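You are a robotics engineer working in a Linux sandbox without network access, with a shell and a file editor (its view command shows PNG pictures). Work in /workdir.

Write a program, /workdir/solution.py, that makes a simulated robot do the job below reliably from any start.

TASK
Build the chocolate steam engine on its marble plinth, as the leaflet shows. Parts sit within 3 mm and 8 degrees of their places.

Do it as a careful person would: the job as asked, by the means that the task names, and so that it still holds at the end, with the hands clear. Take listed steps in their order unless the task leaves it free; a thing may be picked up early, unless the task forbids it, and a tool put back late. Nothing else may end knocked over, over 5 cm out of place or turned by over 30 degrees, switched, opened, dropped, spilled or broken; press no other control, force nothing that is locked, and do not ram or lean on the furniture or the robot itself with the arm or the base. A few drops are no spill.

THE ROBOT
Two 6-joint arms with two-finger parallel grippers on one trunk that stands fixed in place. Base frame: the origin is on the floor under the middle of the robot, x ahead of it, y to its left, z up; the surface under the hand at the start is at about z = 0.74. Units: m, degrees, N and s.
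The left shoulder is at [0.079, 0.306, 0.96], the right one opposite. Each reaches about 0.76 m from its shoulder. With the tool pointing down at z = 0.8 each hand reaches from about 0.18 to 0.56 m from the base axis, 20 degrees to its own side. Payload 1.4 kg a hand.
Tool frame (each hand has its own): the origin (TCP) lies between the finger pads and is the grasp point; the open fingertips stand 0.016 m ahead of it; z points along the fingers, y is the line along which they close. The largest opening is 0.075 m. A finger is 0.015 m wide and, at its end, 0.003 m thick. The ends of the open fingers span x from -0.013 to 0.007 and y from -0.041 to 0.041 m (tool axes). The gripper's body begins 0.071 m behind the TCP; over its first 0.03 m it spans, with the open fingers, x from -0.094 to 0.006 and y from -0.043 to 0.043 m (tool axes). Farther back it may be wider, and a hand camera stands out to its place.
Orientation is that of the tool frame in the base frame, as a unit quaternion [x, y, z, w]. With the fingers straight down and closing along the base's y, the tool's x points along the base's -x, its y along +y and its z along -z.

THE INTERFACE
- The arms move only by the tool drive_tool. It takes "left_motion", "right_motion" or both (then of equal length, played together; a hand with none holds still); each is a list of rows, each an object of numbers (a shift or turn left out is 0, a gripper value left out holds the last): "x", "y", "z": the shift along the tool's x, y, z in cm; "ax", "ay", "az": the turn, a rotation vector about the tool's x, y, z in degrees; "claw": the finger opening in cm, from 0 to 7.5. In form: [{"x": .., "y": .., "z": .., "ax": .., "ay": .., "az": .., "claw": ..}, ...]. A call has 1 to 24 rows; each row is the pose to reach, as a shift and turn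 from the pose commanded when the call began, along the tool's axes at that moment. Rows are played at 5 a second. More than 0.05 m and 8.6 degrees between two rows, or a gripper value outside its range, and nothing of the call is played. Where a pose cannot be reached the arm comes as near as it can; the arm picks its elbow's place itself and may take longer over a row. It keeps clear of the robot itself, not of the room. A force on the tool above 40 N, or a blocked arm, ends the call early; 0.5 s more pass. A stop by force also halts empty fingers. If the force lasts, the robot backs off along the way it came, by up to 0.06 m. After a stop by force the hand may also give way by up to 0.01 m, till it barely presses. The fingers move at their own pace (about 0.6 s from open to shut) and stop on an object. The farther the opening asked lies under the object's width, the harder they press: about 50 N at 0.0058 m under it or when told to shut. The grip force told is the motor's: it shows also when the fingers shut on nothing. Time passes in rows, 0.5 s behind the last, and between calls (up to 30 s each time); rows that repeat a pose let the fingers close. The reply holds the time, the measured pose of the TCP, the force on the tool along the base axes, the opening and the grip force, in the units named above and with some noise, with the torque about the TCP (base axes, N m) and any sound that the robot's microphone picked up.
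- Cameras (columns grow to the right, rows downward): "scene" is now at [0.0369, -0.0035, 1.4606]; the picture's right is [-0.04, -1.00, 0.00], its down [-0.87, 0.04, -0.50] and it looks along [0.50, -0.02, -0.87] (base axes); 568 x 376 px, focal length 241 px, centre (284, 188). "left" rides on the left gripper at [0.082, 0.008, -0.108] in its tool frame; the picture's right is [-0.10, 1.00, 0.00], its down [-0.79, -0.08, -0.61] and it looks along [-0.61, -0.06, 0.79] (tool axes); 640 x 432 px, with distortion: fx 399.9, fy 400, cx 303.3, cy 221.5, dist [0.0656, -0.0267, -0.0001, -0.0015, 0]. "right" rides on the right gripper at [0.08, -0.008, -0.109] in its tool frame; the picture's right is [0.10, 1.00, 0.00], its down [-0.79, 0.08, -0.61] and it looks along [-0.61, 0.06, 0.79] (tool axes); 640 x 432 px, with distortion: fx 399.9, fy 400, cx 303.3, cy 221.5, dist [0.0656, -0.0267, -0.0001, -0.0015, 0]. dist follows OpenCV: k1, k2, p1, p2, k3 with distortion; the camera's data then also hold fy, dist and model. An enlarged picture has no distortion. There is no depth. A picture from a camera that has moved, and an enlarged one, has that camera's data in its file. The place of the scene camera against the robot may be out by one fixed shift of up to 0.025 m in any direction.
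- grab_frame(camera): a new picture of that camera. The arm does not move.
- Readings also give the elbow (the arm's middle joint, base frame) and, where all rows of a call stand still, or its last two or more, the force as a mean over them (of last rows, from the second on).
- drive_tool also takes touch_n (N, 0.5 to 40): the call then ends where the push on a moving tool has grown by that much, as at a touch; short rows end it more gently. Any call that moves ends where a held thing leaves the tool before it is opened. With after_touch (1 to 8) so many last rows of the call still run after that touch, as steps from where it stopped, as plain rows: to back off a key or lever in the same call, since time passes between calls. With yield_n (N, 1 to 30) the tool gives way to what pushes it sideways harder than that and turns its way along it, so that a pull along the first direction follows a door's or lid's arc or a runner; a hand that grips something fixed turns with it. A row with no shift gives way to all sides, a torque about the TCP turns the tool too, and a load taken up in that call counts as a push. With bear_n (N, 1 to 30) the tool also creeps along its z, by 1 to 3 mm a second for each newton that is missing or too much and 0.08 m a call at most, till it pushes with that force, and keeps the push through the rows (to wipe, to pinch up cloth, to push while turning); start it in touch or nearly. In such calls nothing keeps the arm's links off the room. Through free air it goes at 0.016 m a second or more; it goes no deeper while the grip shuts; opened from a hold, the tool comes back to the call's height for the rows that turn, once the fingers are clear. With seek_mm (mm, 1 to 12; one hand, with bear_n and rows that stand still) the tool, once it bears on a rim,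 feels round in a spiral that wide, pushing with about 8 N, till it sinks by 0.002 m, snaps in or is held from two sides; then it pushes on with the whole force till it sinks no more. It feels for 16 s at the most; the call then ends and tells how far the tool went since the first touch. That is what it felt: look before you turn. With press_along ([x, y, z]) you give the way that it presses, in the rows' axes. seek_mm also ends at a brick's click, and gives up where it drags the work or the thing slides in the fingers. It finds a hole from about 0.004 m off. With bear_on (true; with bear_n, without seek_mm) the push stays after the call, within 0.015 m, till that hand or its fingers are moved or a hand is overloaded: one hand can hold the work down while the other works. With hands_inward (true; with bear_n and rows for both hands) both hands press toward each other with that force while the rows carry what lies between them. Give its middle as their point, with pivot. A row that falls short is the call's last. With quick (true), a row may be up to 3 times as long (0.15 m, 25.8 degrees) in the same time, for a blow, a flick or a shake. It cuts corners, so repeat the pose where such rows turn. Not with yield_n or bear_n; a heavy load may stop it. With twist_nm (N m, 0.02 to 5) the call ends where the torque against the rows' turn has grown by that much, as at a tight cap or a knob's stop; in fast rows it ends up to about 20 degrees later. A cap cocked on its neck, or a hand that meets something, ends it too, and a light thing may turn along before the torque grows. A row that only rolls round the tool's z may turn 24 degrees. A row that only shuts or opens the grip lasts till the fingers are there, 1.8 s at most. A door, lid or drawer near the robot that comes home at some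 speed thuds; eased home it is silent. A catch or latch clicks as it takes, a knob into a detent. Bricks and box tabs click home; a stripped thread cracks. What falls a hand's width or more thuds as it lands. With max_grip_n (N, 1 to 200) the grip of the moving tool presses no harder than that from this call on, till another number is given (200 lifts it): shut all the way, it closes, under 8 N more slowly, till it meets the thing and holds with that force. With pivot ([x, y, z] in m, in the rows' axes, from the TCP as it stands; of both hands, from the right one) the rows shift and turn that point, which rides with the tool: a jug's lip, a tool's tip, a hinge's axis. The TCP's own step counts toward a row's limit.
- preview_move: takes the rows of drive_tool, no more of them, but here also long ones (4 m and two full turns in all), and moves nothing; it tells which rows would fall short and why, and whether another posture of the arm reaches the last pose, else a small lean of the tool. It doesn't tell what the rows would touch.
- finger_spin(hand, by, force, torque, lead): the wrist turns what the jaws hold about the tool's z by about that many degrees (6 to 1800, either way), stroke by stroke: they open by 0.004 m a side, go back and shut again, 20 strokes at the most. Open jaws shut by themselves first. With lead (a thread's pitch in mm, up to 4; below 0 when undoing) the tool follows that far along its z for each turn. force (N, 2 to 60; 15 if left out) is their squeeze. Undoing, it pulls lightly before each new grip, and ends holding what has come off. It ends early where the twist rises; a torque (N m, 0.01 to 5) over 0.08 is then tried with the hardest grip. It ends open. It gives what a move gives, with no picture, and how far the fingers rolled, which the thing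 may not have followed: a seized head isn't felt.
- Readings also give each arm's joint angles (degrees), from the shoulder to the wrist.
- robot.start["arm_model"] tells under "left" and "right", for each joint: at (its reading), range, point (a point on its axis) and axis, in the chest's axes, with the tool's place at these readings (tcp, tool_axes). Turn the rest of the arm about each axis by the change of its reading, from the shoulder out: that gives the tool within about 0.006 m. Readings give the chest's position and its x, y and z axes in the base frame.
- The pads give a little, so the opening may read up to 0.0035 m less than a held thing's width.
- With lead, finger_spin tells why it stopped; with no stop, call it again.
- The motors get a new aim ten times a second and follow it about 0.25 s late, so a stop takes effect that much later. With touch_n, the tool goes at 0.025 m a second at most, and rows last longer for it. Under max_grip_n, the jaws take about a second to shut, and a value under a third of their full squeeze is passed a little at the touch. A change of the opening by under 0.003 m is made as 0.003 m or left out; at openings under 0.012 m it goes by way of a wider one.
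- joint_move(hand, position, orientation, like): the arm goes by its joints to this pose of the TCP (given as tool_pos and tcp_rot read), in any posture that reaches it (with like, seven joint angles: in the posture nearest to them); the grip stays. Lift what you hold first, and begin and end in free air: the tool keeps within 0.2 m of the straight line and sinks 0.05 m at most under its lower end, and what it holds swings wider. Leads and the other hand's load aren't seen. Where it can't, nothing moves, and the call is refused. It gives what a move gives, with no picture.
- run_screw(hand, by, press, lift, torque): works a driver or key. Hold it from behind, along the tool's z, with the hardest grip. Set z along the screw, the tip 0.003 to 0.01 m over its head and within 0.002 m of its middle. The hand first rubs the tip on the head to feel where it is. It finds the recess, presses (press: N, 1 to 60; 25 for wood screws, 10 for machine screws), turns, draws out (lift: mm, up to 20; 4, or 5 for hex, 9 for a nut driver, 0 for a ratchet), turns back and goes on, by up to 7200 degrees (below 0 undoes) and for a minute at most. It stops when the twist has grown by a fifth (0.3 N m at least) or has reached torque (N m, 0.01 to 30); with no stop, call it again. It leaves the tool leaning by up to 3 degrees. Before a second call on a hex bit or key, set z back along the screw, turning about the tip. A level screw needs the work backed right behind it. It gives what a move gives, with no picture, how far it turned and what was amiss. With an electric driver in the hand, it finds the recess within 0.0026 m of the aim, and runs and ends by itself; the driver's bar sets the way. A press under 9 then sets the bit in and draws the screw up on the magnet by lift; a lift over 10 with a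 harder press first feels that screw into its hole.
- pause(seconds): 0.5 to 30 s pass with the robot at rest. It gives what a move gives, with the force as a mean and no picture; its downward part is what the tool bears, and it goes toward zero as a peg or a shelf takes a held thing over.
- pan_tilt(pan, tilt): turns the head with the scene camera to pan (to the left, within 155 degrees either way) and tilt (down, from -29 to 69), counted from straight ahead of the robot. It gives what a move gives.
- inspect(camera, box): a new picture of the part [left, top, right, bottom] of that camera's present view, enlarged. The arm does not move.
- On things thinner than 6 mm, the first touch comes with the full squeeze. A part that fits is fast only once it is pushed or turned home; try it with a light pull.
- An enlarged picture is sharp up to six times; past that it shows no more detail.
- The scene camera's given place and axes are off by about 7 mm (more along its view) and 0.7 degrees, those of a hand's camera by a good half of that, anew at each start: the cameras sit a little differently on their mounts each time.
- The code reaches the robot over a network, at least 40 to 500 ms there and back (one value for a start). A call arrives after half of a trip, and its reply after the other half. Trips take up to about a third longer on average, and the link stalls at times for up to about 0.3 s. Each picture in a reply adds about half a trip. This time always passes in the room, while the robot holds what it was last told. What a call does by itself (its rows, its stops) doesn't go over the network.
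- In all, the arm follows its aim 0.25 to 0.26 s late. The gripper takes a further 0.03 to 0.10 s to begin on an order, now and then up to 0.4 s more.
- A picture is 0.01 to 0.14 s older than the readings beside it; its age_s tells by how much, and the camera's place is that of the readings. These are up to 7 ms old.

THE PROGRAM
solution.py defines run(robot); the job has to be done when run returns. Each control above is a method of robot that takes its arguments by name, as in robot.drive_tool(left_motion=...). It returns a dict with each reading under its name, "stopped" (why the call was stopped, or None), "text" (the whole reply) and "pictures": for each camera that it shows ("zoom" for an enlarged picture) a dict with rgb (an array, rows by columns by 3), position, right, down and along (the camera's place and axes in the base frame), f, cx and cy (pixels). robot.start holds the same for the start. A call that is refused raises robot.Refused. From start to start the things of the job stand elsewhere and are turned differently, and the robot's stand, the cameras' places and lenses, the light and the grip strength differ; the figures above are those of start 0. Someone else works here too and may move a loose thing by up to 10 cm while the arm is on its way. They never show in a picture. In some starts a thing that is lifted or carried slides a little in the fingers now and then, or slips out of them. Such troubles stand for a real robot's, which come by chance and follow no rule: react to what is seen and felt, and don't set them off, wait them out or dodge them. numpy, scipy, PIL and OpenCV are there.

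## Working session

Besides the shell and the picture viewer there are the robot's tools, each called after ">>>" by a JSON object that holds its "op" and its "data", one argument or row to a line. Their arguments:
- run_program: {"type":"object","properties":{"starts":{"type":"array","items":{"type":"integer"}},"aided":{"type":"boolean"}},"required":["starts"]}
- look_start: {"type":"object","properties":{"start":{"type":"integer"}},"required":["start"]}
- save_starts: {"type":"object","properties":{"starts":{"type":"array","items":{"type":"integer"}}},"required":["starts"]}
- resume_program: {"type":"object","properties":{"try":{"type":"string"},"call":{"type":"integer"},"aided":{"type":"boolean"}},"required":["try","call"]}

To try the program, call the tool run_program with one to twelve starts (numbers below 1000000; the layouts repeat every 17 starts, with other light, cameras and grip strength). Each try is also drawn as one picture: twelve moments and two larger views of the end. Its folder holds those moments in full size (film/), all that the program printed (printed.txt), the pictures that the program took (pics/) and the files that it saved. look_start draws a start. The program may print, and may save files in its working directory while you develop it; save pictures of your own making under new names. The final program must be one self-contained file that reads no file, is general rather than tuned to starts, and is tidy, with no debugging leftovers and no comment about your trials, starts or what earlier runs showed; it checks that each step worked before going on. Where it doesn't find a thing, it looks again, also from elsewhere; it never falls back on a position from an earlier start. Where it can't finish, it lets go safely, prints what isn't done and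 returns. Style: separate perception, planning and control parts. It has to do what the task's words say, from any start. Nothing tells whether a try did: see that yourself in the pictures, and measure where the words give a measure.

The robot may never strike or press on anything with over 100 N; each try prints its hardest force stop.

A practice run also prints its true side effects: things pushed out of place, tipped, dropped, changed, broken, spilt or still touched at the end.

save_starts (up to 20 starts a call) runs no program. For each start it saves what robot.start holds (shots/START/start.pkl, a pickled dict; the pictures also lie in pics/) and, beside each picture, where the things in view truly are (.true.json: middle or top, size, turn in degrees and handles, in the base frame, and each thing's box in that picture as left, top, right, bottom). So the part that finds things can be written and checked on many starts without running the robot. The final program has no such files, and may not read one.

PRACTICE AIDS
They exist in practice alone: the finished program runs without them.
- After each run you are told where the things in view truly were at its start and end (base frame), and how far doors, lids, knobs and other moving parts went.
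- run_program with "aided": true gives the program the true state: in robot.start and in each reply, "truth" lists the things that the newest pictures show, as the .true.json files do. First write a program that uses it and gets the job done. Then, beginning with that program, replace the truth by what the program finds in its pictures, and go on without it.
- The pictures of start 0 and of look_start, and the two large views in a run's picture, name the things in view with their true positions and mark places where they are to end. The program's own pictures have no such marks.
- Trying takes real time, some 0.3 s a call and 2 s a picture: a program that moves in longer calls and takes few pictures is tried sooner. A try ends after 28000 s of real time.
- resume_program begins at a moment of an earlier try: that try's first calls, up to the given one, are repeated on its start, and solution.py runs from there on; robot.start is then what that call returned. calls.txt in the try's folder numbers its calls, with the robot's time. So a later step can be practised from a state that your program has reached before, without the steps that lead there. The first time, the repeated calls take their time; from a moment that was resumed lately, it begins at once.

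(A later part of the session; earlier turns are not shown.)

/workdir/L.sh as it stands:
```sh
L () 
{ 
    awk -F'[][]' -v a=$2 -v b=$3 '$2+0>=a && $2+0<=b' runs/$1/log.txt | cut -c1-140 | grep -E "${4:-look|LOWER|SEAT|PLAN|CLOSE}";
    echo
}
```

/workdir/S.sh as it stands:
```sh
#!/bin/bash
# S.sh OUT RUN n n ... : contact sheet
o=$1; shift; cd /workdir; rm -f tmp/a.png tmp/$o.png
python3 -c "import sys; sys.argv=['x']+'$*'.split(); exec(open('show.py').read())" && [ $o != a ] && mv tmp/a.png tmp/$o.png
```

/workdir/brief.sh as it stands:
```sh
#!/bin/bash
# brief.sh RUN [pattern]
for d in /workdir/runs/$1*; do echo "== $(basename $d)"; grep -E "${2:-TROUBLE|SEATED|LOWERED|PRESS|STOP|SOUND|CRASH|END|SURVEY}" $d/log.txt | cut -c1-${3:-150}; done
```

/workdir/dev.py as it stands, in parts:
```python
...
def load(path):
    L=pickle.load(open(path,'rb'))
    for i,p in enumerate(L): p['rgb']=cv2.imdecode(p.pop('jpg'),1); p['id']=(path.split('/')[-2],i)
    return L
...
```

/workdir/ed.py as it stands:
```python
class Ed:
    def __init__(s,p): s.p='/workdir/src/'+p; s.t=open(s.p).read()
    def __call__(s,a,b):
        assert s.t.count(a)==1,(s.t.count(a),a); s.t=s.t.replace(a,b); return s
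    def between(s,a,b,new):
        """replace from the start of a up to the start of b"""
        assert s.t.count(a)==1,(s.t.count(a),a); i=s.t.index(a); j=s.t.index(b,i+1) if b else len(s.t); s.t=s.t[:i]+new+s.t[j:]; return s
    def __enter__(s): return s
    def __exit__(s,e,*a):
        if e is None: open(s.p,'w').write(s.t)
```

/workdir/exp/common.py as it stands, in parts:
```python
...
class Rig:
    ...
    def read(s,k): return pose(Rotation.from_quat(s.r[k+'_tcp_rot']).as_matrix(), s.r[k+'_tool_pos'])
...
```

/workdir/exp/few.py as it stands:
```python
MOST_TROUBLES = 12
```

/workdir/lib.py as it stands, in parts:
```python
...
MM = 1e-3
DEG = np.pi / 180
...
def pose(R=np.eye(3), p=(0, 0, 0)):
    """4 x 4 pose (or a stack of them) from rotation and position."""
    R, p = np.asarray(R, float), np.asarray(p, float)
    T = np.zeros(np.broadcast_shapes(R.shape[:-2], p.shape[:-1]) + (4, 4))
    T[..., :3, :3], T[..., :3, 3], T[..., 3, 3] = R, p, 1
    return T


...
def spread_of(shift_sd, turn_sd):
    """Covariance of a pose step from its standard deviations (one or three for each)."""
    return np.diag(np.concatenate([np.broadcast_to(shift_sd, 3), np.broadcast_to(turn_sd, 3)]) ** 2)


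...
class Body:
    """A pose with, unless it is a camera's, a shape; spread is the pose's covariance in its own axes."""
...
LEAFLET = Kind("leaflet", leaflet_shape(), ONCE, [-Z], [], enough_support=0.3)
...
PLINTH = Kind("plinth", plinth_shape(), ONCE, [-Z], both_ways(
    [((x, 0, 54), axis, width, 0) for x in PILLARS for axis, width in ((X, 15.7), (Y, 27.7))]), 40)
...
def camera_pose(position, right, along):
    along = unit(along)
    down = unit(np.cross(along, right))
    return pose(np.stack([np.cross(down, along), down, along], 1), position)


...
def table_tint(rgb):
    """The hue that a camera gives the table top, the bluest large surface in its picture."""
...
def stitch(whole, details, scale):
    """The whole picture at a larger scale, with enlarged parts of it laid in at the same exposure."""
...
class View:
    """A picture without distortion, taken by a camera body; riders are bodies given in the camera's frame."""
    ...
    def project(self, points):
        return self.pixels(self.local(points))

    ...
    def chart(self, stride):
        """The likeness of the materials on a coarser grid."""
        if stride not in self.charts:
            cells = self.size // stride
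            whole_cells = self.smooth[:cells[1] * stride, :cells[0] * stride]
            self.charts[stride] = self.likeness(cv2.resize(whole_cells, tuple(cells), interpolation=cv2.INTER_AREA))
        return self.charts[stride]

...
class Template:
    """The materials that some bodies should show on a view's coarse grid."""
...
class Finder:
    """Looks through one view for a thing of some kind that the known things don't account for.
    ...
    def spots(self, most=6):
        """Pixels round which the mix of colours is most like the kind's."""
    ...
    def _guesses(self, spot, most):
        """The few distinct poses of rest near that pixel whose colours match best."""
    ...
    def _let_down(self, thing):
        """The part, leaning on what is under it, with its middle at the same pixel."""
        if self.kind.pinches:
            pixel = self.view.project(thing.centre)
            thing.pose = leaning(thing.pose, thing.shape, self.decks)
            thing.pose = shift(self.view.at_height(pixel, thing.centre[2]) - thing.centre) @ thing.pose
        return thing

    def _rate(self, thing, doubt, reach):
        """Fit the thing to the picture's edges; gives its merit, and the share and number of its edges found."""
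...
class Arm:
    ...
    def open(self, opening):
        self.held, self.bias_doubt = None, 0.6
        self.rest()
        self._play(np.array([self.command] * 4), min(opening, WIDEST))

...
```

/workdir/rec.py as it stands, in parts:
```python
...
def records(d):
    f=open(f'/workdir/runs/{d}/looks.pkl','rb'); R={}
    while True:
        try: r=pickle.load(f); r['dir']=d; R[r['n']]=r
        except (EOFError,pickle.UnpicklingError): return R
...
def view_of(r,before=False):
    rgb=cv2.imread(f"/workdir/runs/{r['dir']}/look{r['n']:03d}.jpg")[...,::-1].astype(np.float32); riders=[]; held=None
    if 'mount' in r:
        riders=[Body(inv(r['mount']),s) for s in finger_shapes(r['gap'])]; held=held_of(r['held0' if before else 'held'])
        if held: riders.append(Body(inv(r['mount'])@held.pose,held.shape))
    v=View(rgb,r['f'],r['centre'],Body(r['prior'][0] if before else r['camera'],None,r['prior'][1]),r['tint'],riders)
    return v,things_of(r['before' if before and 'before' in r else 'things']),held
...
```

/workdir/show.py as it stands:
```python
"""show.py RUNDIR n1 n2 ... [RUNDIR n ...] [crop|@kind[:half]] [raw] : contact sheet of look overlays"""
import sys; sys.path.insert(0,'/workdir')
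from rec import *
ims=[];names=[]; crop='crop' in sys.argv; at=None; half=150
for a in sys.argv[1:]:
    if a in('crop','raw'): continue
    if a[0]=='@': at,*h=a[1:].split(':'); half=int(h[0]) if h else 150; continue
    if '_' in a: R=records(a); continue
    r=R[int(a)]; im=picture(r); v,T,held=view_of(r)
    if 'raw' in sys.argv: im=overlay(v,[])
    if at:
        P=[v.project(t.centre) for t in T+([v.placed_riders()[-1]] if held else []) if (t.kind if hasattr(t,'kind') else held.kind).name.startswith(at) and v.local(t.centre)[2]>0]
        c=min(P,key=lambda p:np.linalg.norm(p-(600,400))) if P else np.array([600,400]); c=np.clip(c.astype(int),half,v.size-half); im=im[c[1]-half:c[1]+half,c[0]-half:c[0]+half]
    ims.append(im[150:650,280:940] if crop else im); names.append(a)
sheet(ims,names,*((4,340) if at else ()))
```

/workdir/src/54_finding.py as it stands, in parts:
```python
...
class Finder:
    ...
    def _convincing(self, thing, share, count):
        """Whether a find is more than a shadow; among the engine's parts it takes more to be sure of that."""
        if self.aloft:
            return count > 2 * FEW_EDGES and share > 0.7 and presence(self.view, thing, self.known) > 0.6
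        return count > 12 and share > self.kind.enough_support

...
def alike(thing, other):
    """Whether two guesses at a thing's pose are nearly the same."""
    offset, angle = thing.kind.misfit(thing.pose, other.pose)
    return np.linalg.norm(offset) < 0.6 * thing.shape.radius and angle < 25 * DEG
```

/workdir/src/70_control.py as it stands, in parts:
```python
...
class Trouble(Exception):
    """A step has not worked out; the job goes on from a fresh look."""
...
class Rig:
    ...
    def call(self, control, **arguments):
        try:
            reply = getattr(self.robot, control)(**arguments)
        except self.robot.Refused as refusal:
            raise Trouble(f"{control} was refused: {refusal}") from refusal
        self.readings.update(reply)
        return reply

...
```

>>> {"op": "run_program", "data": {
  "starts": [21,54,56,18,40,43,45,46]
}}

```text
start 21: the program ran to its end; ended at 2373 s after 1369 calls; force stops 0; side effects: none; picture: runs/028_start21/film.png
truly, at the start (base frame, m): marble track plinth middle [0.641, 0.089, 0.774], turned 89.0 degrees; chocolate wheelset middle [0.499, 0.217, 0.757], turned 42.0 degrees; chocolate wheelset middle [0.537, 0.122, 0.757], turned -152.0 degrees; chocolate wheelset middle [0.328, 0.295, 0.757], turned -167.0 degrees; chocolate footplate middle [0.701, 0.398, 0.755], turned -15.0 degrees; chocolate boiler middle [0.35, 0.119, 0.768], turned -125.0 degrees; chocolate funnel middle [0.466, -0.253, 0.764], turned -95.0 degrees; steam dome middle [0.459, -0.152, 0.757], turned 118.0 degrees; sand dome middle [0.594, -0.092, 0.754], turned 176.0 degrees; chocolate lamp middle [0.418, -0.211, 0.75], turned 103.0 degrees; chocolate cab middle [0.514, -0.348, 0.774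], turned 106.0 degrees; cab roof middle [0.66, 0.521, 0.755], turned 147.0 degrees; coal bunker middle [0.739, -0.251, 0.755], turned 114.0 degrees; coal truffle middle [0.499, 0.178, 0.752], turned -170.0 degrees; coal truffle middle [0.549, -0.253, 0.758], turned 42.0 degrees; parts board middle [0.591, 0.405, 0.745], turned -87.0 degrees
truly, at the end (base frame, m): marble track plinth middle [0.62, 0.073, 0.774], turned 66.0 degrees; chocolate wheelset middle [0.642, 0.125, 0.782], turned 66.0 degrees; chocolate wheelset middle [0.597, 0.021, 0.782], turned -114.0 degrees; chocolate wheelset middle [0.617, 0.066, 0.782], turned -114.0 degrees; chocolate footplate middle [0.617, 0.069, 0.81], turned 66.0 degrees; chocolate boiler middle [0.605, 0.042, 0.838], turned 66.0 degrees; chocolate funnel middle [0.591, 0.013, 0.876], turned -73.0 degrees; steam dome middle [0.604, 0.04, 0.869], turned 127.0 degrees; sand dome middle [0.616, 0.067, 0.866], turned 166.0 degrees; chocolate cab middle [0.635, 0.108, 0.838], turned -114.0 degrees; cab roof middle [0.635, 0.107, 0.869], turned 66.0 degrees; coal bunker middle [0.65, 0.144, 0.822], turned -114.0 degrees; coal truffle middle [0.64, 0.15, 0.835], turned 46.0 degrees; coal truffle middle [0.662, 0.14, 0.835], turned -87.0 degrees
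Trouble: the engine is not where it was.
Trouble: the engine is not where it was.
Trouble: the engine is not where it was.
Trouble: the left arm doesn't get where it should.
Trouble: something is in the way of the cab.
Trouble: the left arm doesn't get where it should.
The engine is built.

start 54: the program ran to its end; ended at 1364 s after 936 calls; force stops 0; side effects: none; picture: runs/028_start54/film.png
truly, at the start (base frame, m): marble track plinth middle [0.401, 0.135, 0.774], turned 7.0 degrees; chocolate wheelset middle [0.489, 0.493, 0.763], turned 154.0 degrees; chocolate wheelset middle [0.485, 0.263, 0.76], turned 144.0 degrees; chocolate wheelset middle [0.684, 0.2, 0.757], turned -56.0 degrees; chocolate footplate middle [0.58, 0.399, 0.755], turned -90.0 degrees; chocolate boiler middle [0.687, 0.098, 0.768], turned 169.0 degrees; chocolate funnel middle [0.353, 0.023, 0.758], turned -106.0 degrees; steam dome middle [0.592, -0.097, 0.757], turned 77.0 degrees; sand dome middle [0.552, -0.016, 0.748], turned -136.0 degrees; chocolate lamp middle [0.554, -0.258, 0.756], turned 29.0 degrees; chocolate cab middle [0.585, 0.085, 0.768], turned -46.0 degrees; cab roof middle [0.52, 0.577, 0.749], turned 123.0 degrees; coal bunker middle [0.492, -0.089, 0.756], turned -171.0 degrees; coal truffle middle [0.508, 0.018, 0.752], turned 10.0 degrees; coal truffle middle [0.555, -0.184, 0.758], turned -164.0 degrees; parts board middle [0.574, -0.225, 0.743], turned -78.0 degrees
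truly, at the end (base frame, m): marble track plinth middle [0.401, 0.135, 0.774], turned 7.0 degrees; chocolate wheelset middle [0.394, 0.134, 0.782], turned -173.0 degrees; chocolate wheelset middle [0.346, 0.128, 0.782], turned -173.0 degrees; chocolate wheelset middle [0.457, 0.142, 0.782], turned -173.0 degrees; chocolate footplate middle [0.397, 0.134, 0.81], turned 7.0 degrees; chocolate boiler middle [0.367, 0.13, 0.838], turned 6.0 degrees; chocolate funnel middle [0.335, 0.127, 0.876], turned 20.0 degrees; steam dome middle [0.365, 0.129, 0.869], turned 21.0 degrees; sand dome middle [0.395, 0.133, 0.866], turned -175.0 degrees; chocolate lamp middle [0.308, 0.123, 0.82], turned 118.0 degrees; chocolate cab middle [0.439, 0.139, 0.838], turned 7.0 degrees; cab roof middle [0.439, 0.139, 0.869], turned 7.0 degrees; coal bunker middle [0.479, 0.144, 0.822], turned -173.0 degrees; coal truffle middle [0.478, 0.156, 0.835], turned -179.0 degrees; coal truffle middle [0.482, 0.132, 0.835], turned 129.0 degrees
The engine is built.

start 56: the program ran to its end; ended at 118 s after 105 calls; force stops 0; side effects: none; picture: runs/028_start56/film.png
truly, at the start (base frame, m): marble track plinth middle [0.497, -0.054, 0.774], turned -92.0 degrees; chocolate wheelset middle [0.337, 0.015, 0.757], turned -161.0 degrees; chocolate wheelset middle [0.417, 0.128, 0.76], turned -81.0 degrees; chocolate wheelset middle [0.36, 0.334, 0.763], turned -173.0 degrees; chocolate footplate middle [0.607, 0.436, 0.754], turned -8.0 degrees; chocolate boiler middle [0.639, 0.309, 0.772], turned 146.0 degrees; chocolate funnel middle [0.401, -0.391, 0.764], turned 41.0 degrees; steam dome middle [0.385, -0.052, 0.751], turned 143.0 degrees; sand dome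 middle [0.459, -0.256, 0.754], turned 17.0 degrees; chocolate lamp middle [0.528, -0.268, 0.756], turned -126.0 degrees; chocolate cab middle [0.637, -0.141, 0.768], turned -92.0 degrees; cab roof middle [0.613, 0.044, 0.749], turned -8.0 degrees; coal bunker middle [0.596, -0.353, 0.758], turned 33.0 degrees; coal truffle middle [0.54, -0.471, 0.758], turned -77.0 degrees; coal truffle middle [0.549, -0.525, 0.758], turned 173.0 degrees; parts board middle [0.469, -0.381, 0.743], turned -108.0 degrees
truly, at the end (base frame, m): marble track plinth middle [0.497, -0.054, 0.774], turned -92.0 degrees; chocolate wheelset middle [0.337, 0.015, 0.757], turned -161.0 degrees; chocolate wheelset middle [0.417, 0.128, 0.76], turned -81.0 degrees; chocolate wheelset middle [0.36, 0.334, 0.763], turned -173.0 degrees; chocolate footplate middle [0.607, 0.436, 0.754], turned -8.0 degrees; chocolate boiler middle [0.639, 0.309, 0.772], turned 146.0 degrees; chocolate funnel middle [0.401, -0.391, 0.764], turned 41.0 degrees; steam dome middle [0.385, -0.052, 0.751], turned 143.0 degrees; sand dome middle [0.459, -0.256, 0.754], turned 17.0 degrees; chocolate lamp middle [0.528, -0.268, 0.756], turned -126.0 degrees; chocolate cab middle [0.637, -0.141, 0.768], turned -92.0 degrees; cab roof middle [0.613, 0.044, 0.749], turned -8.0 degrees; coal bunker middle [0.596, -0.353, 0.758], turned 33.0 degrees; coal truffle middle [0.54, -0.471, 0.758], turned -77.0 degrees; coal truffle middle [0.549, -0.525, 0.758], turned 173.0 degrees
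Trouble: the plinth is nowhere to be seen.
Trouble: the plinth is nowhere to be seen.
Trouble: the plinth is nowhere to be seen.
Trouble: the plinth is nowhere to be seen.
Trouble: the plinth is nowhere to be seen.
Trouble: the plinth is nowhere to be seen.
Trouble: the plinth is nowhere to be seen.
Trouble: the plinth is nowhere to be seen.
Trouble: the plinth is nowhere to be seen.
Trouble: the plinth is nowhere to be seen.
Trouble: the plinth is nowhere to be seen.
Trouble: the plinth is nowhere to be seen.
Not in place: wheelset, wheelset, wheelset, footplate, boiler, bunker, cab, lamp, funnel, steam dome, sand dome, truffle, truffle, roof.

start 18: the program ran to its end; ended at 1111 s after 857 calls; force stops 0; side effects: none; picture: runs/028_start18/film.png
truly, at the start (base frame, m): marble track plinth middle [0.356, 0.115, 0.774], turned -1.0 degrees; chocolate wheelset middle [0.293, 0.236, 0.757], turned -53.0 degrees; chocolate wheelset middle [0.375, 0.222, 0.757], turned 154.0 degrees; chocolate wheelset middle [0.333, 0.342, 0.757], turned -168.0 degrees; chocolate footplate middle [0.521, 0.305, 0.755], turned 84.0 degrees; chocolate boiler middle [0.754, 0.358, 0.768], turned 57.0 degrees; steam dome middle [0.719, -0.282, 0.751], turned 16.0 degrees; sand dome middle [0.611, -0.151, 0.754], turned -103.0 degrees; chocolate lamp middle [0.314, -0.147, 0.75], turned 13.0 degrees; chocolate cab middle [0.622, 0.036, 0.768], turned 172.0 degrees; cab roof middle [0.548, 0.478, 0.755], turned -106.0 degrees; coal bunker middle [0.402, -0.166, 0.756], turned -61.0 degrees; coal truffle middle [0.535, 0.114, 0.752], turned 116.0 degrees; coal truffle middle [0.36, -0.078, 0.752], turned -12.0 degrees; parts board middle [0.53, 0.345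, 0.745], turned -90.0 degrees; parts board middle [0.54, -0.231, 0.743], turned -92.0 degrees
truly, at the end (base frame, m): marble track plinth middle [0.356, 0.115, 0.774], turned -1.0 degrees; chocolate wheelset middle [0.411, 0.114, 0.782], turned -1.0 degrees; chocolate wheelset middle [0.301, 0.115, 0.782], turned 179.0 degrees; chocolate wheelset middle [0.347, 0.114, 0.782], turned 179.0 degrees; chocolate footplate middle [0.352, 0.115, 0.81], turned 0.0 degrees; chocolate boiler middle [0.321, 0.115, 0.838], turned 0.0 degrees; chocolate funnel middle [0.289, 0.115, 0.876], turned 87.0 degrees; steam dome middle [0.319, 0.115, 0.869], turned 156.0 degrees; sand dome middle [0.349, 0.115, 0.866], turned -74.0 degrees; chocolate lamp middle [0.263, 0.116, 0.82], turned 56.0 degrees; chocolate cab middle [0.395, 0.114, 0.838], turned 180.0 degrees; cab roof middle [0.395, 0.113, 0.869], turned -180.0 degrees; coal bunker middle [0.435, 0.114, 0.822], turned 0.0 degrees; coal truffle middle [0.434, 0.103, 0.835], turned -4.0 degrees; coal truffle middle [0.434, 0.126, 0.835], turned 32.0 degrees
The engine is built.

start 40: the program ran to its end; ended at 1162 s after 890 calls; force stops 0; side effects: none; picture: runs/028_start40/film.png
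truly, at the start (base frame, m): marble track plinth middle [0.472, 0.061, 0.774], turned -6.0 degrees; chocolate wheelset middle [0.294, 0.486, 0.757], turned -156.0 degrees; chocolate wheelset middle [0.483, 0.19, 0.76], turned -170.0 degrees; chocolate wheelset middle [0.355, 0.205, 0.757], turned 105.0 degrees; chocolate footplate middle [0.53, 0.349, 0.755], turned -90.0 degrees; chocolate boiler middle [0.388, 0.337, 0.772], turned 110.0 degrees; chocolate funnel middle [0.623, -0.223, 0.764], turned -159.0 degrees; steam dome middle [0.427, -0.407, 0.751], turned 54.0 degrees; sand dome middle [0.448, -0.354, 0.749], turned -169.0 degrees; chocolate lamp middle [0.415, -0.209, 0.756], turned 80.0 degrees; chocolate cab middle [0.549, -0.047, 0.773], turned -76.0 degrees; cab roof middle [0.717, 0.47, 0.749], turned -118.0 degrees; coal bunker middle [0.491, -0.258, 0.758], turned -164.0 degrees; coal truffle middle [0.521, -0.125, 0.758], turned -60.0 degrees; coal truffle middle [0.535, -0.376, 0.752], turned -14.0 degrees; parts board middle [0.539, -0.193, 0.743], turned -85.0 degrees
truly, at the end (base frame, m): marble track plinth middle [0.472, 0.061, 0.774], turned -6.0 degrees; chocolate wheelset middle [0.528, 0.056, 0.782], turned 174.0 degrees; chocolate wheelset middle [0.416, 0.066, 0.782], turned 174.0 degrees; chocolate wheelset middle [0.463, 0.061, 0.782], turned 174.0 degrees; chocolate footplate middle [0.467, 0.061, 0.81], turned -6.0 degrees; chocolate boiler middle [0.438, 0.065, 0.838], turned -6.0 degrees; chocolate funnel middle [0.406, 0.068, 0.876], turned -180.0 degrees; steam dome middle [0.435, 0.065, 0.869], turned 73.0 degrees; sand dome middle [0.464, 0.062, 0.866], turned -22.0 degrees; chocolate lamp middle [0.379, 0.071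, 0.82], turned -93.0 degrees; chocolate cab middle [0.509, 0.057, 0.838], turned -6.0 degrees; cab roof middle [0.509, 0.057, 0.869], turned 173.0 degrees; coal bunker middle [0.55, 0.052, 0.822], turned -6.0 degrees; coal truffle middle [0.549, 0.04, 0.835], turned -6.0 degrees; coal truffle middle [0.551, 0.064, 0.835], turned -35.0 degrees
The engine is built.

start 43: the program ran to its end; ended at 1149 s after 906 calls; force stops 0; side effects: none; picture: runs/028_start43/film.png
truly, at the start (base frame, m): marble track plinth middle [0.393, 0.166, 0.774], turned 6.0 degrees; chocolate wheelset middle [0.737, 0.466, 0.757], turned 117.0 degrees; chocolate wheelset middle [0.422, 0.483, 0.763], turned -5.0 degrees; chocolate wheelset middle [0.404, 0.321, 0.76], turned -90.0 degrees; chocolate footplate middle [0.534, 0.437, 0.755], turned -83.0 degrees; chocolate boiler middle [0.581, 0.136, 0.768], turned 93.0 degrees; chocolate funnel middle [0.47, -0.275, 0.764], turned 60.0 degrees; steam dome middle [0.728, -0.137, 0.751], turned 49.0 degrees; sand dome middle [0.372, -0.216, 0.751], turned 23.0 degrees; chocolate lamp middle [0.451, -0.027, 0.75], turned -164.0 degrees; chocolate cab middle [0.472, 0.04, 0.768], turned 39.0 degrees; cab roof middle [0.638, 0.452, 0.755], turned -78.0 degrees; coal bunker middle [0.453, -0.123, 0.758], turned -175.0 degrees; coal truffle middle [0.552, -0.005, 0.752], turned 85.0 degrees; coal truffle middle [0.442, -0.344, 0.758], turned -95.0 degrees; parts board middle [0.535, 0.433, 0.745], turned -83.0 degrees
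truly, at the end (base frame, m): marble track plinth middle [0.393, 0.166, 0.774], turned 6.0 degrees; chocolate wheelset middle [0.385, 0.165, 0.782], turned -174.0 degrees; chocolate wheelset middle [0.338, 0.16, 0.782], turned 6.0 degrees; chocolate wheelset middle [0.449, 0.172, 0.782], turned 6.0 degrees; chocolate footplate middle [0.389, 0.166, 0.81], turned 6.0 degrees; chocolate boiler middle [0.36, 0.163, 0.838], turned 6.0 degrees; chocolate funnel middle [0.329, 0.16, 0.876], turned 156.0 degrees; steam dome middle [0.358, 0.163, 0.869], turned -5.0 degrees; sand dome middle [0.387, 0.165, 0.866], turned -3.0 degrees; chocolate lamp middle [0.301, 0.157, 0.82], turned -25.0 degrees; chocolate cab middle [0.432, 0.17, 0.838], turned 6.0 degrees; cab roof middle [0.432, 0.17, 0.869], turned -174.0 degrees; coal bunker middle [0.471, 0.174, 0.822], turned -174.0 degrees; coal truffle middle [0.47, 0.188, 0.835], turned -44.0 degrees; coal truffle middle [0.473, 0.163, 0.835], turned -134.0 degrees
The engine is built.

start 45: the program ran to its end; ended at 1350 s after 961 calls; force stops 0; side effects: none; picture: runs/028_start45/film.png
truly, at the start (base frame, m): marble track plinth middle [0.399, 0.14, 0.774], turned -121.0 degrees; chocolate wheelset middle [0.309, 0.476, 0.757], turned -120.0 degrees; chocolate wheelset middle [0.631, 0.397, 0.763], turned 81.0 degrees; chocolate wheelset middle [0.633, 0.227, 0.757], turned 157.0 degrees; chocolate footplate middle [0.533, 0.436, 0.755], turned -91.0 degrees; chocolate boiler middle [0.688, 0.514, 0.772], turned 157.0 degrees; chocolate funnel middle [0.47, -0.151, 0.764], turned -169.0 degrees; sand dome middle [0.335, -0.13, 0.748], turned -164.0 degrees; chocolate lamp middle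 [0.345, -0.054, 0.75], turned 158.0 degrees; chocolate cab middle [0.54, -0.129, 0.774], turned -102.0 degrees; cab roof middle [0.708, 0.361, 0.749], turned -166.0 degrees; coal bunker middle [0.406, -0.198, 0.758], turned -88.0 degrees; coal truffle middle [0.382, -0.079, 0.749], turned 83.0 degrees; coal truffle middle [0.585, 0.042, 0.752], turned 55.0 degrees; parts board middle [0.53, -0.145, 0.743], turned -90.0 degrees; parts board middle [0.533, 0.432, 0.745], turned -91.0 degrees
truly, at the end (base frame, m): marble track plinth middle [0.399, 0.14, 0.774], turned -121.0 degrees; chocolate wheelset middle [0.428, 0.188, 0.782], turned 59.0 degrees; chocolate wheelset middle [0.404, 0.147, 0.782], turned -122.0 degrees; chocolate wheelset middle [0.37, 0.093, 0.782], turned -122.0 degrees; chocolate footplate middle [0.402, 0.144, 0.81], turned -121.0 degrees; chocolate boiler middle [0.417, 0.169, 0.838], turned -121.0 degrees; chocolate funnel middle [0.434, 0.197, 0.876], turned -169.0 degrees; steam dome middle [0.418, 0.171, 0.869], turned 61.0 degrees; sand dome middle [0.403, 0.147, 0.866], turned 29.0 degrees; chocolate cab middle [0.38, 0.108, 0.838], turned -121.0 degrees; cab roof middle [0.381, 0.108, 0.869], turned -121.0 degrees; coal bunker middle [0.36, 0.072, 0.822], turned -122.0 degrees; coal truffle middle [0.35, 0.079, 0.835], turned -91.0 degrees; coal truffle middle [0.369, 0.066, 0.835], turned 113.0 degrees
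Trouble: the sand dome doesn't sit in its place.
The engine is built.

start 46: the program ran to its end; ended at 1626 s after 1082 calls; force stops 0; side effects: none; picture: runs/028_start46/film.png
truly, at the start (base frame, m): marble track plinth middle [0.355, 0.141, 0.774], turned -96.0 degrees; chocolate wheelset middle [0.466, 0.627, 0.757], turned -146.0 degrees; chocolate wheelset middle [0.632, 0.316, 0.76], turned -151.0 degrees; chocolate wheelset middle [0.393, 0.577, 0.76], turned 94.0 degrees; chocolate footplate middle [0.662, 0.477, 0.755], turned 11.0 degrees; chocolate boiler middle [0.334, 0.351, 0.768], turned -122.0 degrees; chocolate funnel middle [0.525, -0.05, 0.764], turned -123.0 degrees; steam dome middle [0.403, -0.106, 0.757], turned -87.0 degrees; sand dome middle [0.461, -0.031, 0.749], turned 176.0 degrees; chocolate lamp middle [0.506, -0.204, 0.756], turned 0.0 degrees; chocolate cab middle [0.511, 0.092, 0.768], turned 52.0 degrees; cab roof middle [0.608, 0.167, 0.749], turned 112.0 degrees; coal bunker middle [0.522, -0.284, 0.758], turned -89.0 degrees; coal truffle middle [0.643, -0.253, 0.752], turned -86.0 degrees; coal truffle middle [0.353, -0.269, 0.758], turned -37.0 degrees; parts board middle [0.53, 0.445, 0.745], turned -90.0 degrees
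truly, at the end (base frame, m): marble track plinth middle [0.355, 0.141, 0.774], turned -96.0 degrees; chocolate wheelset middle [0.356, 0.149, 0.782], turned 84.0 degrees; chocolate wheelset middle [0.35, 0.086, 0.782], turned 84.0 degrees; chocolate wheelset middle [0.36, 0.197, 0.782], turned -95.0 degrees; chocolate footplate middle [0.355, 0.145, 0.81], turned -95.0 degrees; chocolate boiler middle [0.358, 0.175, 0.838], turned -95.0 degrees; chocolate funnel middle [0.361, 0.206, 0.876], turned -112.0 degrees; steam dome middle [0.358, 0.176, 0.869], turned 88.0 degrees; sand dome middle [0.355, 0.148, 0.866], turned 130.0 degrees; chocolate lamp middle [0.362, 0.234, 0.82], turned 84.0 degrees; chocolate cab middle [0.353, 0.102, 0.838], turned -95.0 degrees; cab roof middle [0.353, 0.101, 0.869], turned 85.0 degrees; coal bunker middle [0.349, 0.063, 0.822], turned 86.0 degrees; coal truffle middle [0.36, 0.061, 0.835], turned 109.0 degrees; coal truffle middle [0.337, 0.062, 0.835], turned -87.0 degrees
Trouble: the boiler has slipped out of the fingers.
Trouble: the bunker doesn't go into its place.
The engine is built.
```

```bash
cd /workdir; ls runs/028_start56 runs/028_start56/pics | head -30; ./brief.sh 028 "SITE|STROKE|TROUBLE|CRASH|STOP|SOUND|END|LOWERED False|SEATED False" 110 | grep -v nowhere
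```

```text
runs/028_start56:
calls.txt
film
film.png
log.txt
looks.pkl
pics
printed.txt
solution.py

runs/028_start56/pics:
000_left.json
000_left.png
000_right.json
000_right.png
000_scene.json
000_scene.png
002_zoom.json
002_zoom.png
003_zoom.json
003_zoom.png
005_zoom.json
005_zoom.png
006_zoom.json
006_zoom.png
013_scene.json
013_scene.png
014_zoom.json
014_zoom.png
015_zoom.json
== 028_start18
[  46] SITE None 8s
[ 857] END open [] cpu 148
== 028_start21
[  48] SITE left cost 21.0 w16 [-23.3 -23.3] -21 22s
[ 132] TROUBLE the engine is not where it was
[ 148] TROUBLE the engine is not where it was
[ 212] TROUBLE the engine is not where it was
[ 655] TROUBLE the left arm doesn't get where it should
[ 682] TROUBLE something is in the way of the cab
[1186] TROUBLE the left arm doesn't get where it should
[1369] END open [] cpu 268
== 028_start40
[  47] SITE None 7s
[ 450] LOWERED False [0.4 2.5 8.4] 3.0
[ 890] END open [] cpu 132
== 028_start43
[  47] SITE None 5s
[ 906] END open [] cpu 146
== 028_start45
[  45] SITE None 6s
[ 688] TROUBLE the sand dome doesn't sit in its place
[ 688] SEATED False sand dome [2.2 -0.8 8.5] 12.7
[ 961] END open [] cpu 160
== 028_start46
[  46] SITE None 7s
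[ 262] STOP stopped in row 7 (left hand): the held thing left the tool; the commanded pose is now the measured
[ 262] TROUBLE the boiler has slipped out of the fingers
[ 416] LOWERED False [-0.6 1.7 9.8] 0.8
[ 435] LOWERED False [0.2 -2.2 7.1] 1.2
[ 449] LOWERED False [-0.2 -0.7 9.6] 0.4
[ 460] LOWERED False [-0.8 0.9 5.4] 0.5
[ 477] LOWERED False [1.1 -1.1 3.6] 0.6
[ 489] LOWERED False [-1. -1.7 3.7] 0.8
[ 490] TROUBLE the bunker doesn't go into its place
[1082] END open [] cpu 167
== 028_start54
[  48] SITE None 5s
[ 936] END open [] cpu 155
== 028_start56
[ 105] END open ['wheelset', 'wheelset', 'wheelset', 'footplate', 'boiler', 'bunker', 'cab', 'lamp', 'funnel',
```

View /workdir/runs/028_start56/pics/013_scene.png

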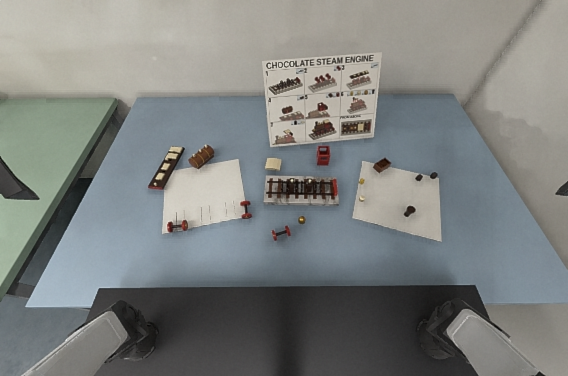

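```bash
cd /workdir && cat > tmp/t.py <<'EOF'
from rec import *
import json
def pic(p):
    j=json.load(open(p+'.json')); j['rgb']=cv2.imread(p+'.png')[...,::-1]; return j
d='runs/028_start56/pics/'
import os
names=sorted(f[:-4] for f in os.listdir(d) if f.endswith('png')); print(names[7:16])
whole=pic(d+'013_scene'); tiles=[pic(d+n) for n in names[8:15] if 'zoom' in n and int(n[:3])<19]
print(whole.keys())
rgb,f,c=stitch(whole,tiles,3)
cam=Body(camera_pose(whole['position'],whole['right'],whole['along']),None,spread_of(15*MM,.7*DEG))
v=View(rgb,f,c,cam,table_tint(rgb)); print(v.table_colour)
F=Finder(v,PLINTH,[],True); sp=F.spots(); print(sp, v.project(np.array([.497,-.054,.77])))
for s in sp:
    for g in F._guesses(s,5):
        g=F._let_down(g); r=F._rate(g,15*MM,max(.12*PLINTH.shape.radius,4*MM)); print(s,g.centre*1e3,round(np.arctan2(g.pose[1,0],g.pose[0,0])/DEG),np.round(r,4))
pal=np.array([(150,150,200),(255,255,255),(40,20,10),(140,80,40),(255,0,0),(255,240,170),(200,160,0),(255,255,0),(90,90,90),(0,0,0)],np.uint8)
ch=pal[v.chart(2).argmax(-1)]; im=cv2.resize(np.clip(rgb,0,255).astype(np.uint8),ch.shape[1::-1],interpolation=cv2.INTER_AREA)
cv2.imwrite('tmp/b.png',np.vstack([im[100:420],ch[100:420]])[...,::-1])
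EOF
python3 -c "exec(open('tmp/t.py').read())"
```

```text
['013_scene', '014_zoom', '015_zoom', '016_zoom', '017_zoom', '018_zoom', '019_zoom', '022_scene', '023_zoom']
dict_keys(['position', 'right', 'down', 'along', 'f', 'cx', 'cy', 'age_s', 'rgb'])
[-0.09  0.06  4.9 ]
[array([972., 372.]), array([612., 500.]), array([508., 556.]), array([1084.,  356.]), array([860., 396.]), array([1140.,  516.])] [897.4  575.62]
[972. 372.] [ 827.14 -185.45  771.42] 97 [  0.     0.29 337.  ]
[972. 372.] [ 827.38 -185.57  771.6 ] -87 [  0.     0.22 355.  ]
[972. 372.] [1036.26 -321.91  770.82] 25 [  0.     0.17 240.  ]
[972. 372.] [1038.8  -307.09  781.35] -152 [  0.     0.13 245.  ]
[972. 372.] [1020.28 -204.8   773.82] -45 [  0.     0.09 234.  ]
[612. 500.] [478.13 287.6  773.64] -77 [  0.     0.04 323.  ]
[612. 500.] [526.49 304.15 766.8 ] 139 [  0.     0.02 486.  ]
[612. 500.] [506.4  297.42 779.95] 179 [ -0.     0.08 293.  ]
[612. 500.] [471.23 275.8  775.23] 85 [  0.     0.03 301.  ]
[612. 500.] [508.13 297.09 781.96] -1 [  0.     0.07 307.  ]
[508. 556.] [482.58 272.65 789.54] -91 [  0.     0.03 308.  ]
[508. 556.] [526.49 304.15 766.8 ] 139 [  0.     0.02 486.  ]
[508. 556.] [471.23 275.8  775.23] 85 [  0.     0.03 301.  ]
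[508. 556.] [519.54 299.65 775.02] -43 [  0.     0.02 485.  ]
[1084.  356.] [ 827.38 -185.57  771.6 ] -87 [  0.     0.22 355.  ]
[1084.  356.] [1036.26 -321.91  770.82] 25 [  0.     0.17 240.  ]
[1084.  356.] [1039.15 -322.05  768.68] -153 [  0.     0.16 243.  ]
[1084.  356.] [ 831.19 -195.91  769.3 ] 98 [  0.    0.3 334. ]
[1084.  356.] [1062.51 -384.74  774.47] -29 [  0.     0.18 263.  ]
[860. 396.] [ 928.68 -136.21  772.65] 116 [  0.    0.2 270. ]
[860. 396.] [907.31 -47.77 772.34] -102 [  0.     0.18 351.  ]
[860. 396.] [1005.61  -13.12  770.81] 17 [  0.     0.18 261.  ]
[860. 396.] [1002.7  -185.1   773.78] -42 [  0.     0.13 247.  ]
[860. 396.] [940.17 -26.41 775.46] -149 [  0.     0.14 260.  ]
[1140.  516.] [ 466.02 -389.71  783.16] 45 [  0.     0.05 360.  ]
[1140.  516.] [ 436.63 -375.17  791.6 ] 92 [  0.     0.05 305.  ]
[1140.  516.] [ 437.52 -378.4   789.31] -89 [  0.     0.05 306.  ]
[1140.  516.] [ 464.32 -388.05  785.89] -134 [  0.     0.05 348.  ]
[1140.  516.] [ 476.65 -445.67  772.01] 162 [  0.     0.11 267.  ]
```

View /workdir/tmp/b.png

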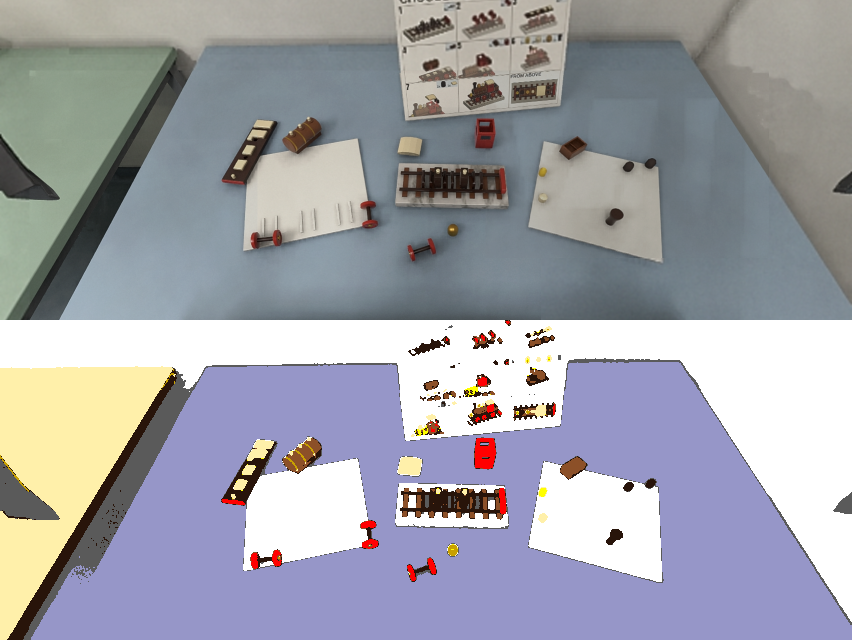

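```bash
cd /workdir && cat > tmp/e.py <<'EOF'
exec(open('/workdir/ed.py').read())
with Ed('54_finding.py') as R:
    R.between('    def spots(','        spots, least','''    def spots(self, most=18):
        """Pixels round which the mix of colours is most like the kind's; the rarer a colour, the more it counts."""
        areas = Template(self.view, [self.sample], self.stride, 50).areas
        blur, shares, shown = 0.5 * np.sqrt(areas.sum() / np.pi), areas / areas.sum(), np.maximum(self.gain, 0)
        weights = {m: (shown[..., m].mean() + 0.005) ** -0.5 for m in np.flatnonzero(areas)}
        heat = sum(weight * np.minimum(cv2.GaussianBlur(shown[..., m], (0, 0), blur), shares[m]) for m, weight in weights.items())
        heat /= sum(weight * shares[m] for m, weight in weights.items())
''')
    R('''        for thing in (self._let_down(guess) for spot in spots or self.spots() for guess in self._guesses(spot, most)):
            merit, share, count = self._rate(thing, doubt, reach)
            if merit > 0 and self._convincing(thing, share, count):
                found[thing] = merit * (1.1 if rival and alike(thing, rival) else 1)
''','''        for tried, spot in enumerate(spots or self.spots()):
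            if tried >= 6 and (found or self.aloft):
                break
            for thing in map(self._let_down, self._guesses(spot, most)):
                merit, share, count = self._rate(thing, doubt, reach)
                if merit > 0 and self._convincing(thing, share, count):
                    found[thing] = merit * (1.1 if rival and alike(thing, rival) else 1)
''')
with Ed('70_control.py') as R:
    R.between('    ZOOM, TILT = 3, 56','        self.rig.call("pause", seconds=0.5)\n        whole = self.rig.call("grab','''    ZOOM, AIMS = 3, ((0, 56), (15, 48), (-15, 48), (0, 64))

    def __init__(self, rig):
        self.rig, self.camera, self.aims = rig, None, itertools.cycle(self.AIMS)

    def look_elsewhere(self):
        self.camera = None

    def view(self):
        if self.camera is None:
            pan, tilt = next(self.aims)
            self.rig.call("pan_tilt", pan=pan, tilt=tilt)
''')
with Ed('80_task.py') as R:
    R('''                raise Trouble("the plinth is nowhere''','''                self.head.look_elsewhere()
                raise Trouble("the plinth is nowhere''')
EOF
python3 -c "exec(open('tmp/e.py').read())"; python3 build.py exp/dbg.py exp/few.py; python3 -c "exec(open('tmp/t.py').read().split('for s in sp')[0])"
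cat > tmp/u.py <<'EOF'
from rec import *
import os
for d in sorted(os.listdir('runs')):
    if d[:3] not in ('022','023','024','028') or not os.path.exists(f'runs/{d}/looks.pkl'): continue
    R=records(d); H=[r for r in R.values() if 'mount' not in r]
    if not H: continue
    r=H[0]; v,T,_=view_of(r); out=[]; known=[]
    for t in T:
        if t.kind is LEAFLET: known.append(t); continue
        F=Finder(v,t.kind,known,True); sp=np.array(F.spots()); px=[v.project(x.centre) for x in T if x.kind is t.kind and x not in known]
        rad=.8*t.shape.radius*v.f/np.linalg.norm(t.centre-v.eye)
        ok=[k for k,s in enumerate(sp) if min(np.linalg.norm(s-p) for p in px)<rad]
        out.append(f'{t.kind.name[:2]}{ok[0] if ok else "X"}'); known.append(t)
    print(d,len(T),' '.join(out))
EOF
python3 -c "exec(open('tmp/u.py').read())"
```

```text
['013_scene', '014_zoom', '015_zoom', '016_zoom', '017_zoom', '018_zoom', '019_zoom', '022_scene', '023_zoom']
dict_keys(['position', 'right', 'down', 'along', 'f', 'cx', 'cy', 'age_s', 'rgb'])
[-0.09  0.06  4.9 ]
[array([972., 372.]), array([612., 500.]), array([964., 580.]), array([828., 572.]), array([508., 548.]), array([1084.,  356.]), array([860., 396.]), array([1140.,  516.]), array([548., 668.]), array([716., 620.]), array([1228.,  628.]), array([1076.,  612.])] [897.4  575.62]
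024_start10 18 pl0 bo0 bo0 fo0 bo0 ca0 ro0 bu0 wh0 wh0 wh0 fu0 st0 tr0 tr0 la0 sa0
024_start14 18 pl0 bo0 bo0 fo0 bo0 ca0 ro0 bu0 wh0 wh0 wh0 fu0 st0 tr0 tr0 la0 sa0
024_start2 18 pl0 bo0 bo0 fo0 bo0 ca0 ro0 bu0 wh0 wh0 wh0 fu0 st0 tr0 tr0 la0 sa0
024_start37 18 pl0 bo0 bo1 fo0 bo0 ca0 ro0 bu0 wh0 wh0 wh0 fu0 st0 tr0 tr0 la0 sa0
024_start39 18 pl0 bo0 bo0 fo0 bo0 ca0 ro0 bu0 wh0 wh0 wh0 fu0 st0 tr0 tr0 la0 sa0
024_start4 18 pl0 bo0 bo0 fo0 bo0 ca0 ro0 bu0 wh0 wh0 wh0 fu0 st0 tr0 tr0 la0 sa0
024_start7 18 pl0 bo0 bo0 fo0 bo0 ca0 ro0 bu0 wh0 wh0 wh1 fu0 st0 tr0 tr0 la0 sa0
024_start8 18 pl0 bo0 bo0 fo0 bo0 ca0 ro0 bu0 wh0 wh2 wh0 fu0 st0 tr0 tr0 la0 sa0
028_start18 18 pl0 bo0 bo1 fo0 bo0 ca0 ro0 bu0 wh0 wh0 wh1 fu0 st0 tr1 tr1 la0 sa0
028_start21 18 pl0 bo0 bo0 fo0 bo0 ca0 ro0 bu0 wh0 wh0 wh0 fu0 st0 tr0 tr0 la0 sa0
028_start40 18 pl1 bo0 bo2 fo0 bo0 ca0 ro0 bu0 wh1 wh0 wh0 fu0 st0 tr0 tr0 la0 sa0
028_start43 18 pl0 bo0 bo1 fo0 bo0 ca0 ro0 bu0 wh2 wh0 wh0 fu0 st0 tr0 tr0 la0 sa0
028_start45 18 pl0 bo0 bo0 fo0 bo0 ca0 ro0 bu0 wh0 wh0 wh4 fu0 st0 tr0 tr0 la0 sa0
028_start46 18 pl0 bo0 bo0 fo0 bo0 ca0 ro0 bu0 wh2 wh2 wh0 fu0 st0 tr0 tr0 la0 sa0
028_start54 18 pl0 bo0 bo2 fo0 bo0 ca0 ro0 bu0 wh0 wh0 wh0 fu0 st0 tr0 tr0 la0 sa0
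```

```bash
cd /workdir && . ./L.sh; L 028_start21 105 215 | cut -c1-150 | grep -v "settle\|line miss"
```

```text
[ 106] look16 d=2.7mm 0.4deg sup 0.79  
[ 106] PLAN wheelset (552,130,756) 0^ yaw28 -> r cost 4.6/1 w51 seat0 (610,25,784) 45v yaw-114 from (549,128,757) 45v yaw-152 0s
[ 110] look17 d=1.6mm 0.3deg sup 0.75  
[ 114] look18 d=1.1mm 0.1deg sup 0.76 plin:0.54/205 boar:0.55/156 
[ 121] look19 d=0.7mm 0.1deg sup 0.68 plin:0.49/143 boar:0.33/92 
[ 124] CLOSE gap 50.4 F 10.8 moved [0.8 0.1 -0.1]
[ 128] look20 d=0.4mm 0.1deg sup 0.71 plin:0.52/192 boar:0.48/115 held 0.83/432 [-0.3 -0.3 0.2 0.1 0. 0.]
[ 128] PLAN wheelset in hand -> r cost 3.9/0 w51 seat0 (609,24,783) 45v yaw-114 0s
[ 132] look21 d=4.0mm 0.3deg sup 0.68 plin:0.27/223 held 0.76/437 [-0. 0. 0.1 0.1 0. 0.1]
[ 143] PLAN wheelset in hand -> r cost 7.0/0 w51 seat0 (609,24,783) 45v yaw-114 1s
[ 148] look23 d=0.4mm 0.2deg sup 0.70 plin:0.27/215 held 0.80/432 [-0. -0. -0.1 -0. 0. 0.1]
[ 162] PLAN wheelset in hand -> r cost 8.2/0 w51 table (290,-497,761) 0v yaw90 3s
[ 166] look25 d=0.1mm 0.0deg sup 0.00 NO FIT held 0.90/463 [0. 0. 0.1 -0.2 0. -0.1]
[ 170] look26 d=0.1mm 0.0deg sup 0.00 NO FIT held 0.88/462 [-0. 0. 0. -0. -0. -0.]
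[ 174] look27 d=0.1mm 0.0deg sup 0.00 NO FIT held 0.89/463 [-0. -0. 0. -0. -0. -0.]
[ 181] look28 d=0.1mm 0.0deg sup 0.00 NO FIT 
[ 181] PLAN wheelset (289,-499,757) 45^ yaw-90 -> r cost 4.2/0 w51 seat0 (608,21,792) 45v yaw-114 from (289,-500,770) 1v yaw91 0s
[ 185] look29 d=0.0mm 0.0deg sup 0.00 NO FIT 
[ 189] look30 d=0.4mm 0.1deg sup 0.90  
[ 193] look31 d=0.4mm 0.0deg sup 0.89  
[ 196] CLOSE gap 50.4 F 12.5 moved [-0.2 -0.4 0.1]
[ 200] look32 d=0.1mm 0.0deg sup 0.00 NO FIT held 0.92/451 [-0.2 0. -0.3 1.5 -0. 0.4]
[ 200] PLAN wheelset in hand -> r cost 3.8/0 w51 seat0 (608,21,792) 46v yaw-113 0s
[ 205] look33 d=1.2mm 0.1deg sup 0.72 plin:0.41/197 held 0.85/439 [0. 0. -0. 0.1 0. 0.1]
[ 212] look34 d=0.9mm 0.2deg sup 0.70 plin:0.30/211 held 0.82/358 [0. 0. 0.1 -0.1 -0. -0.1]
```

```bash
cd /workdir && ./S.sh b 028_start21 21 34
```

```text
(no output)
```

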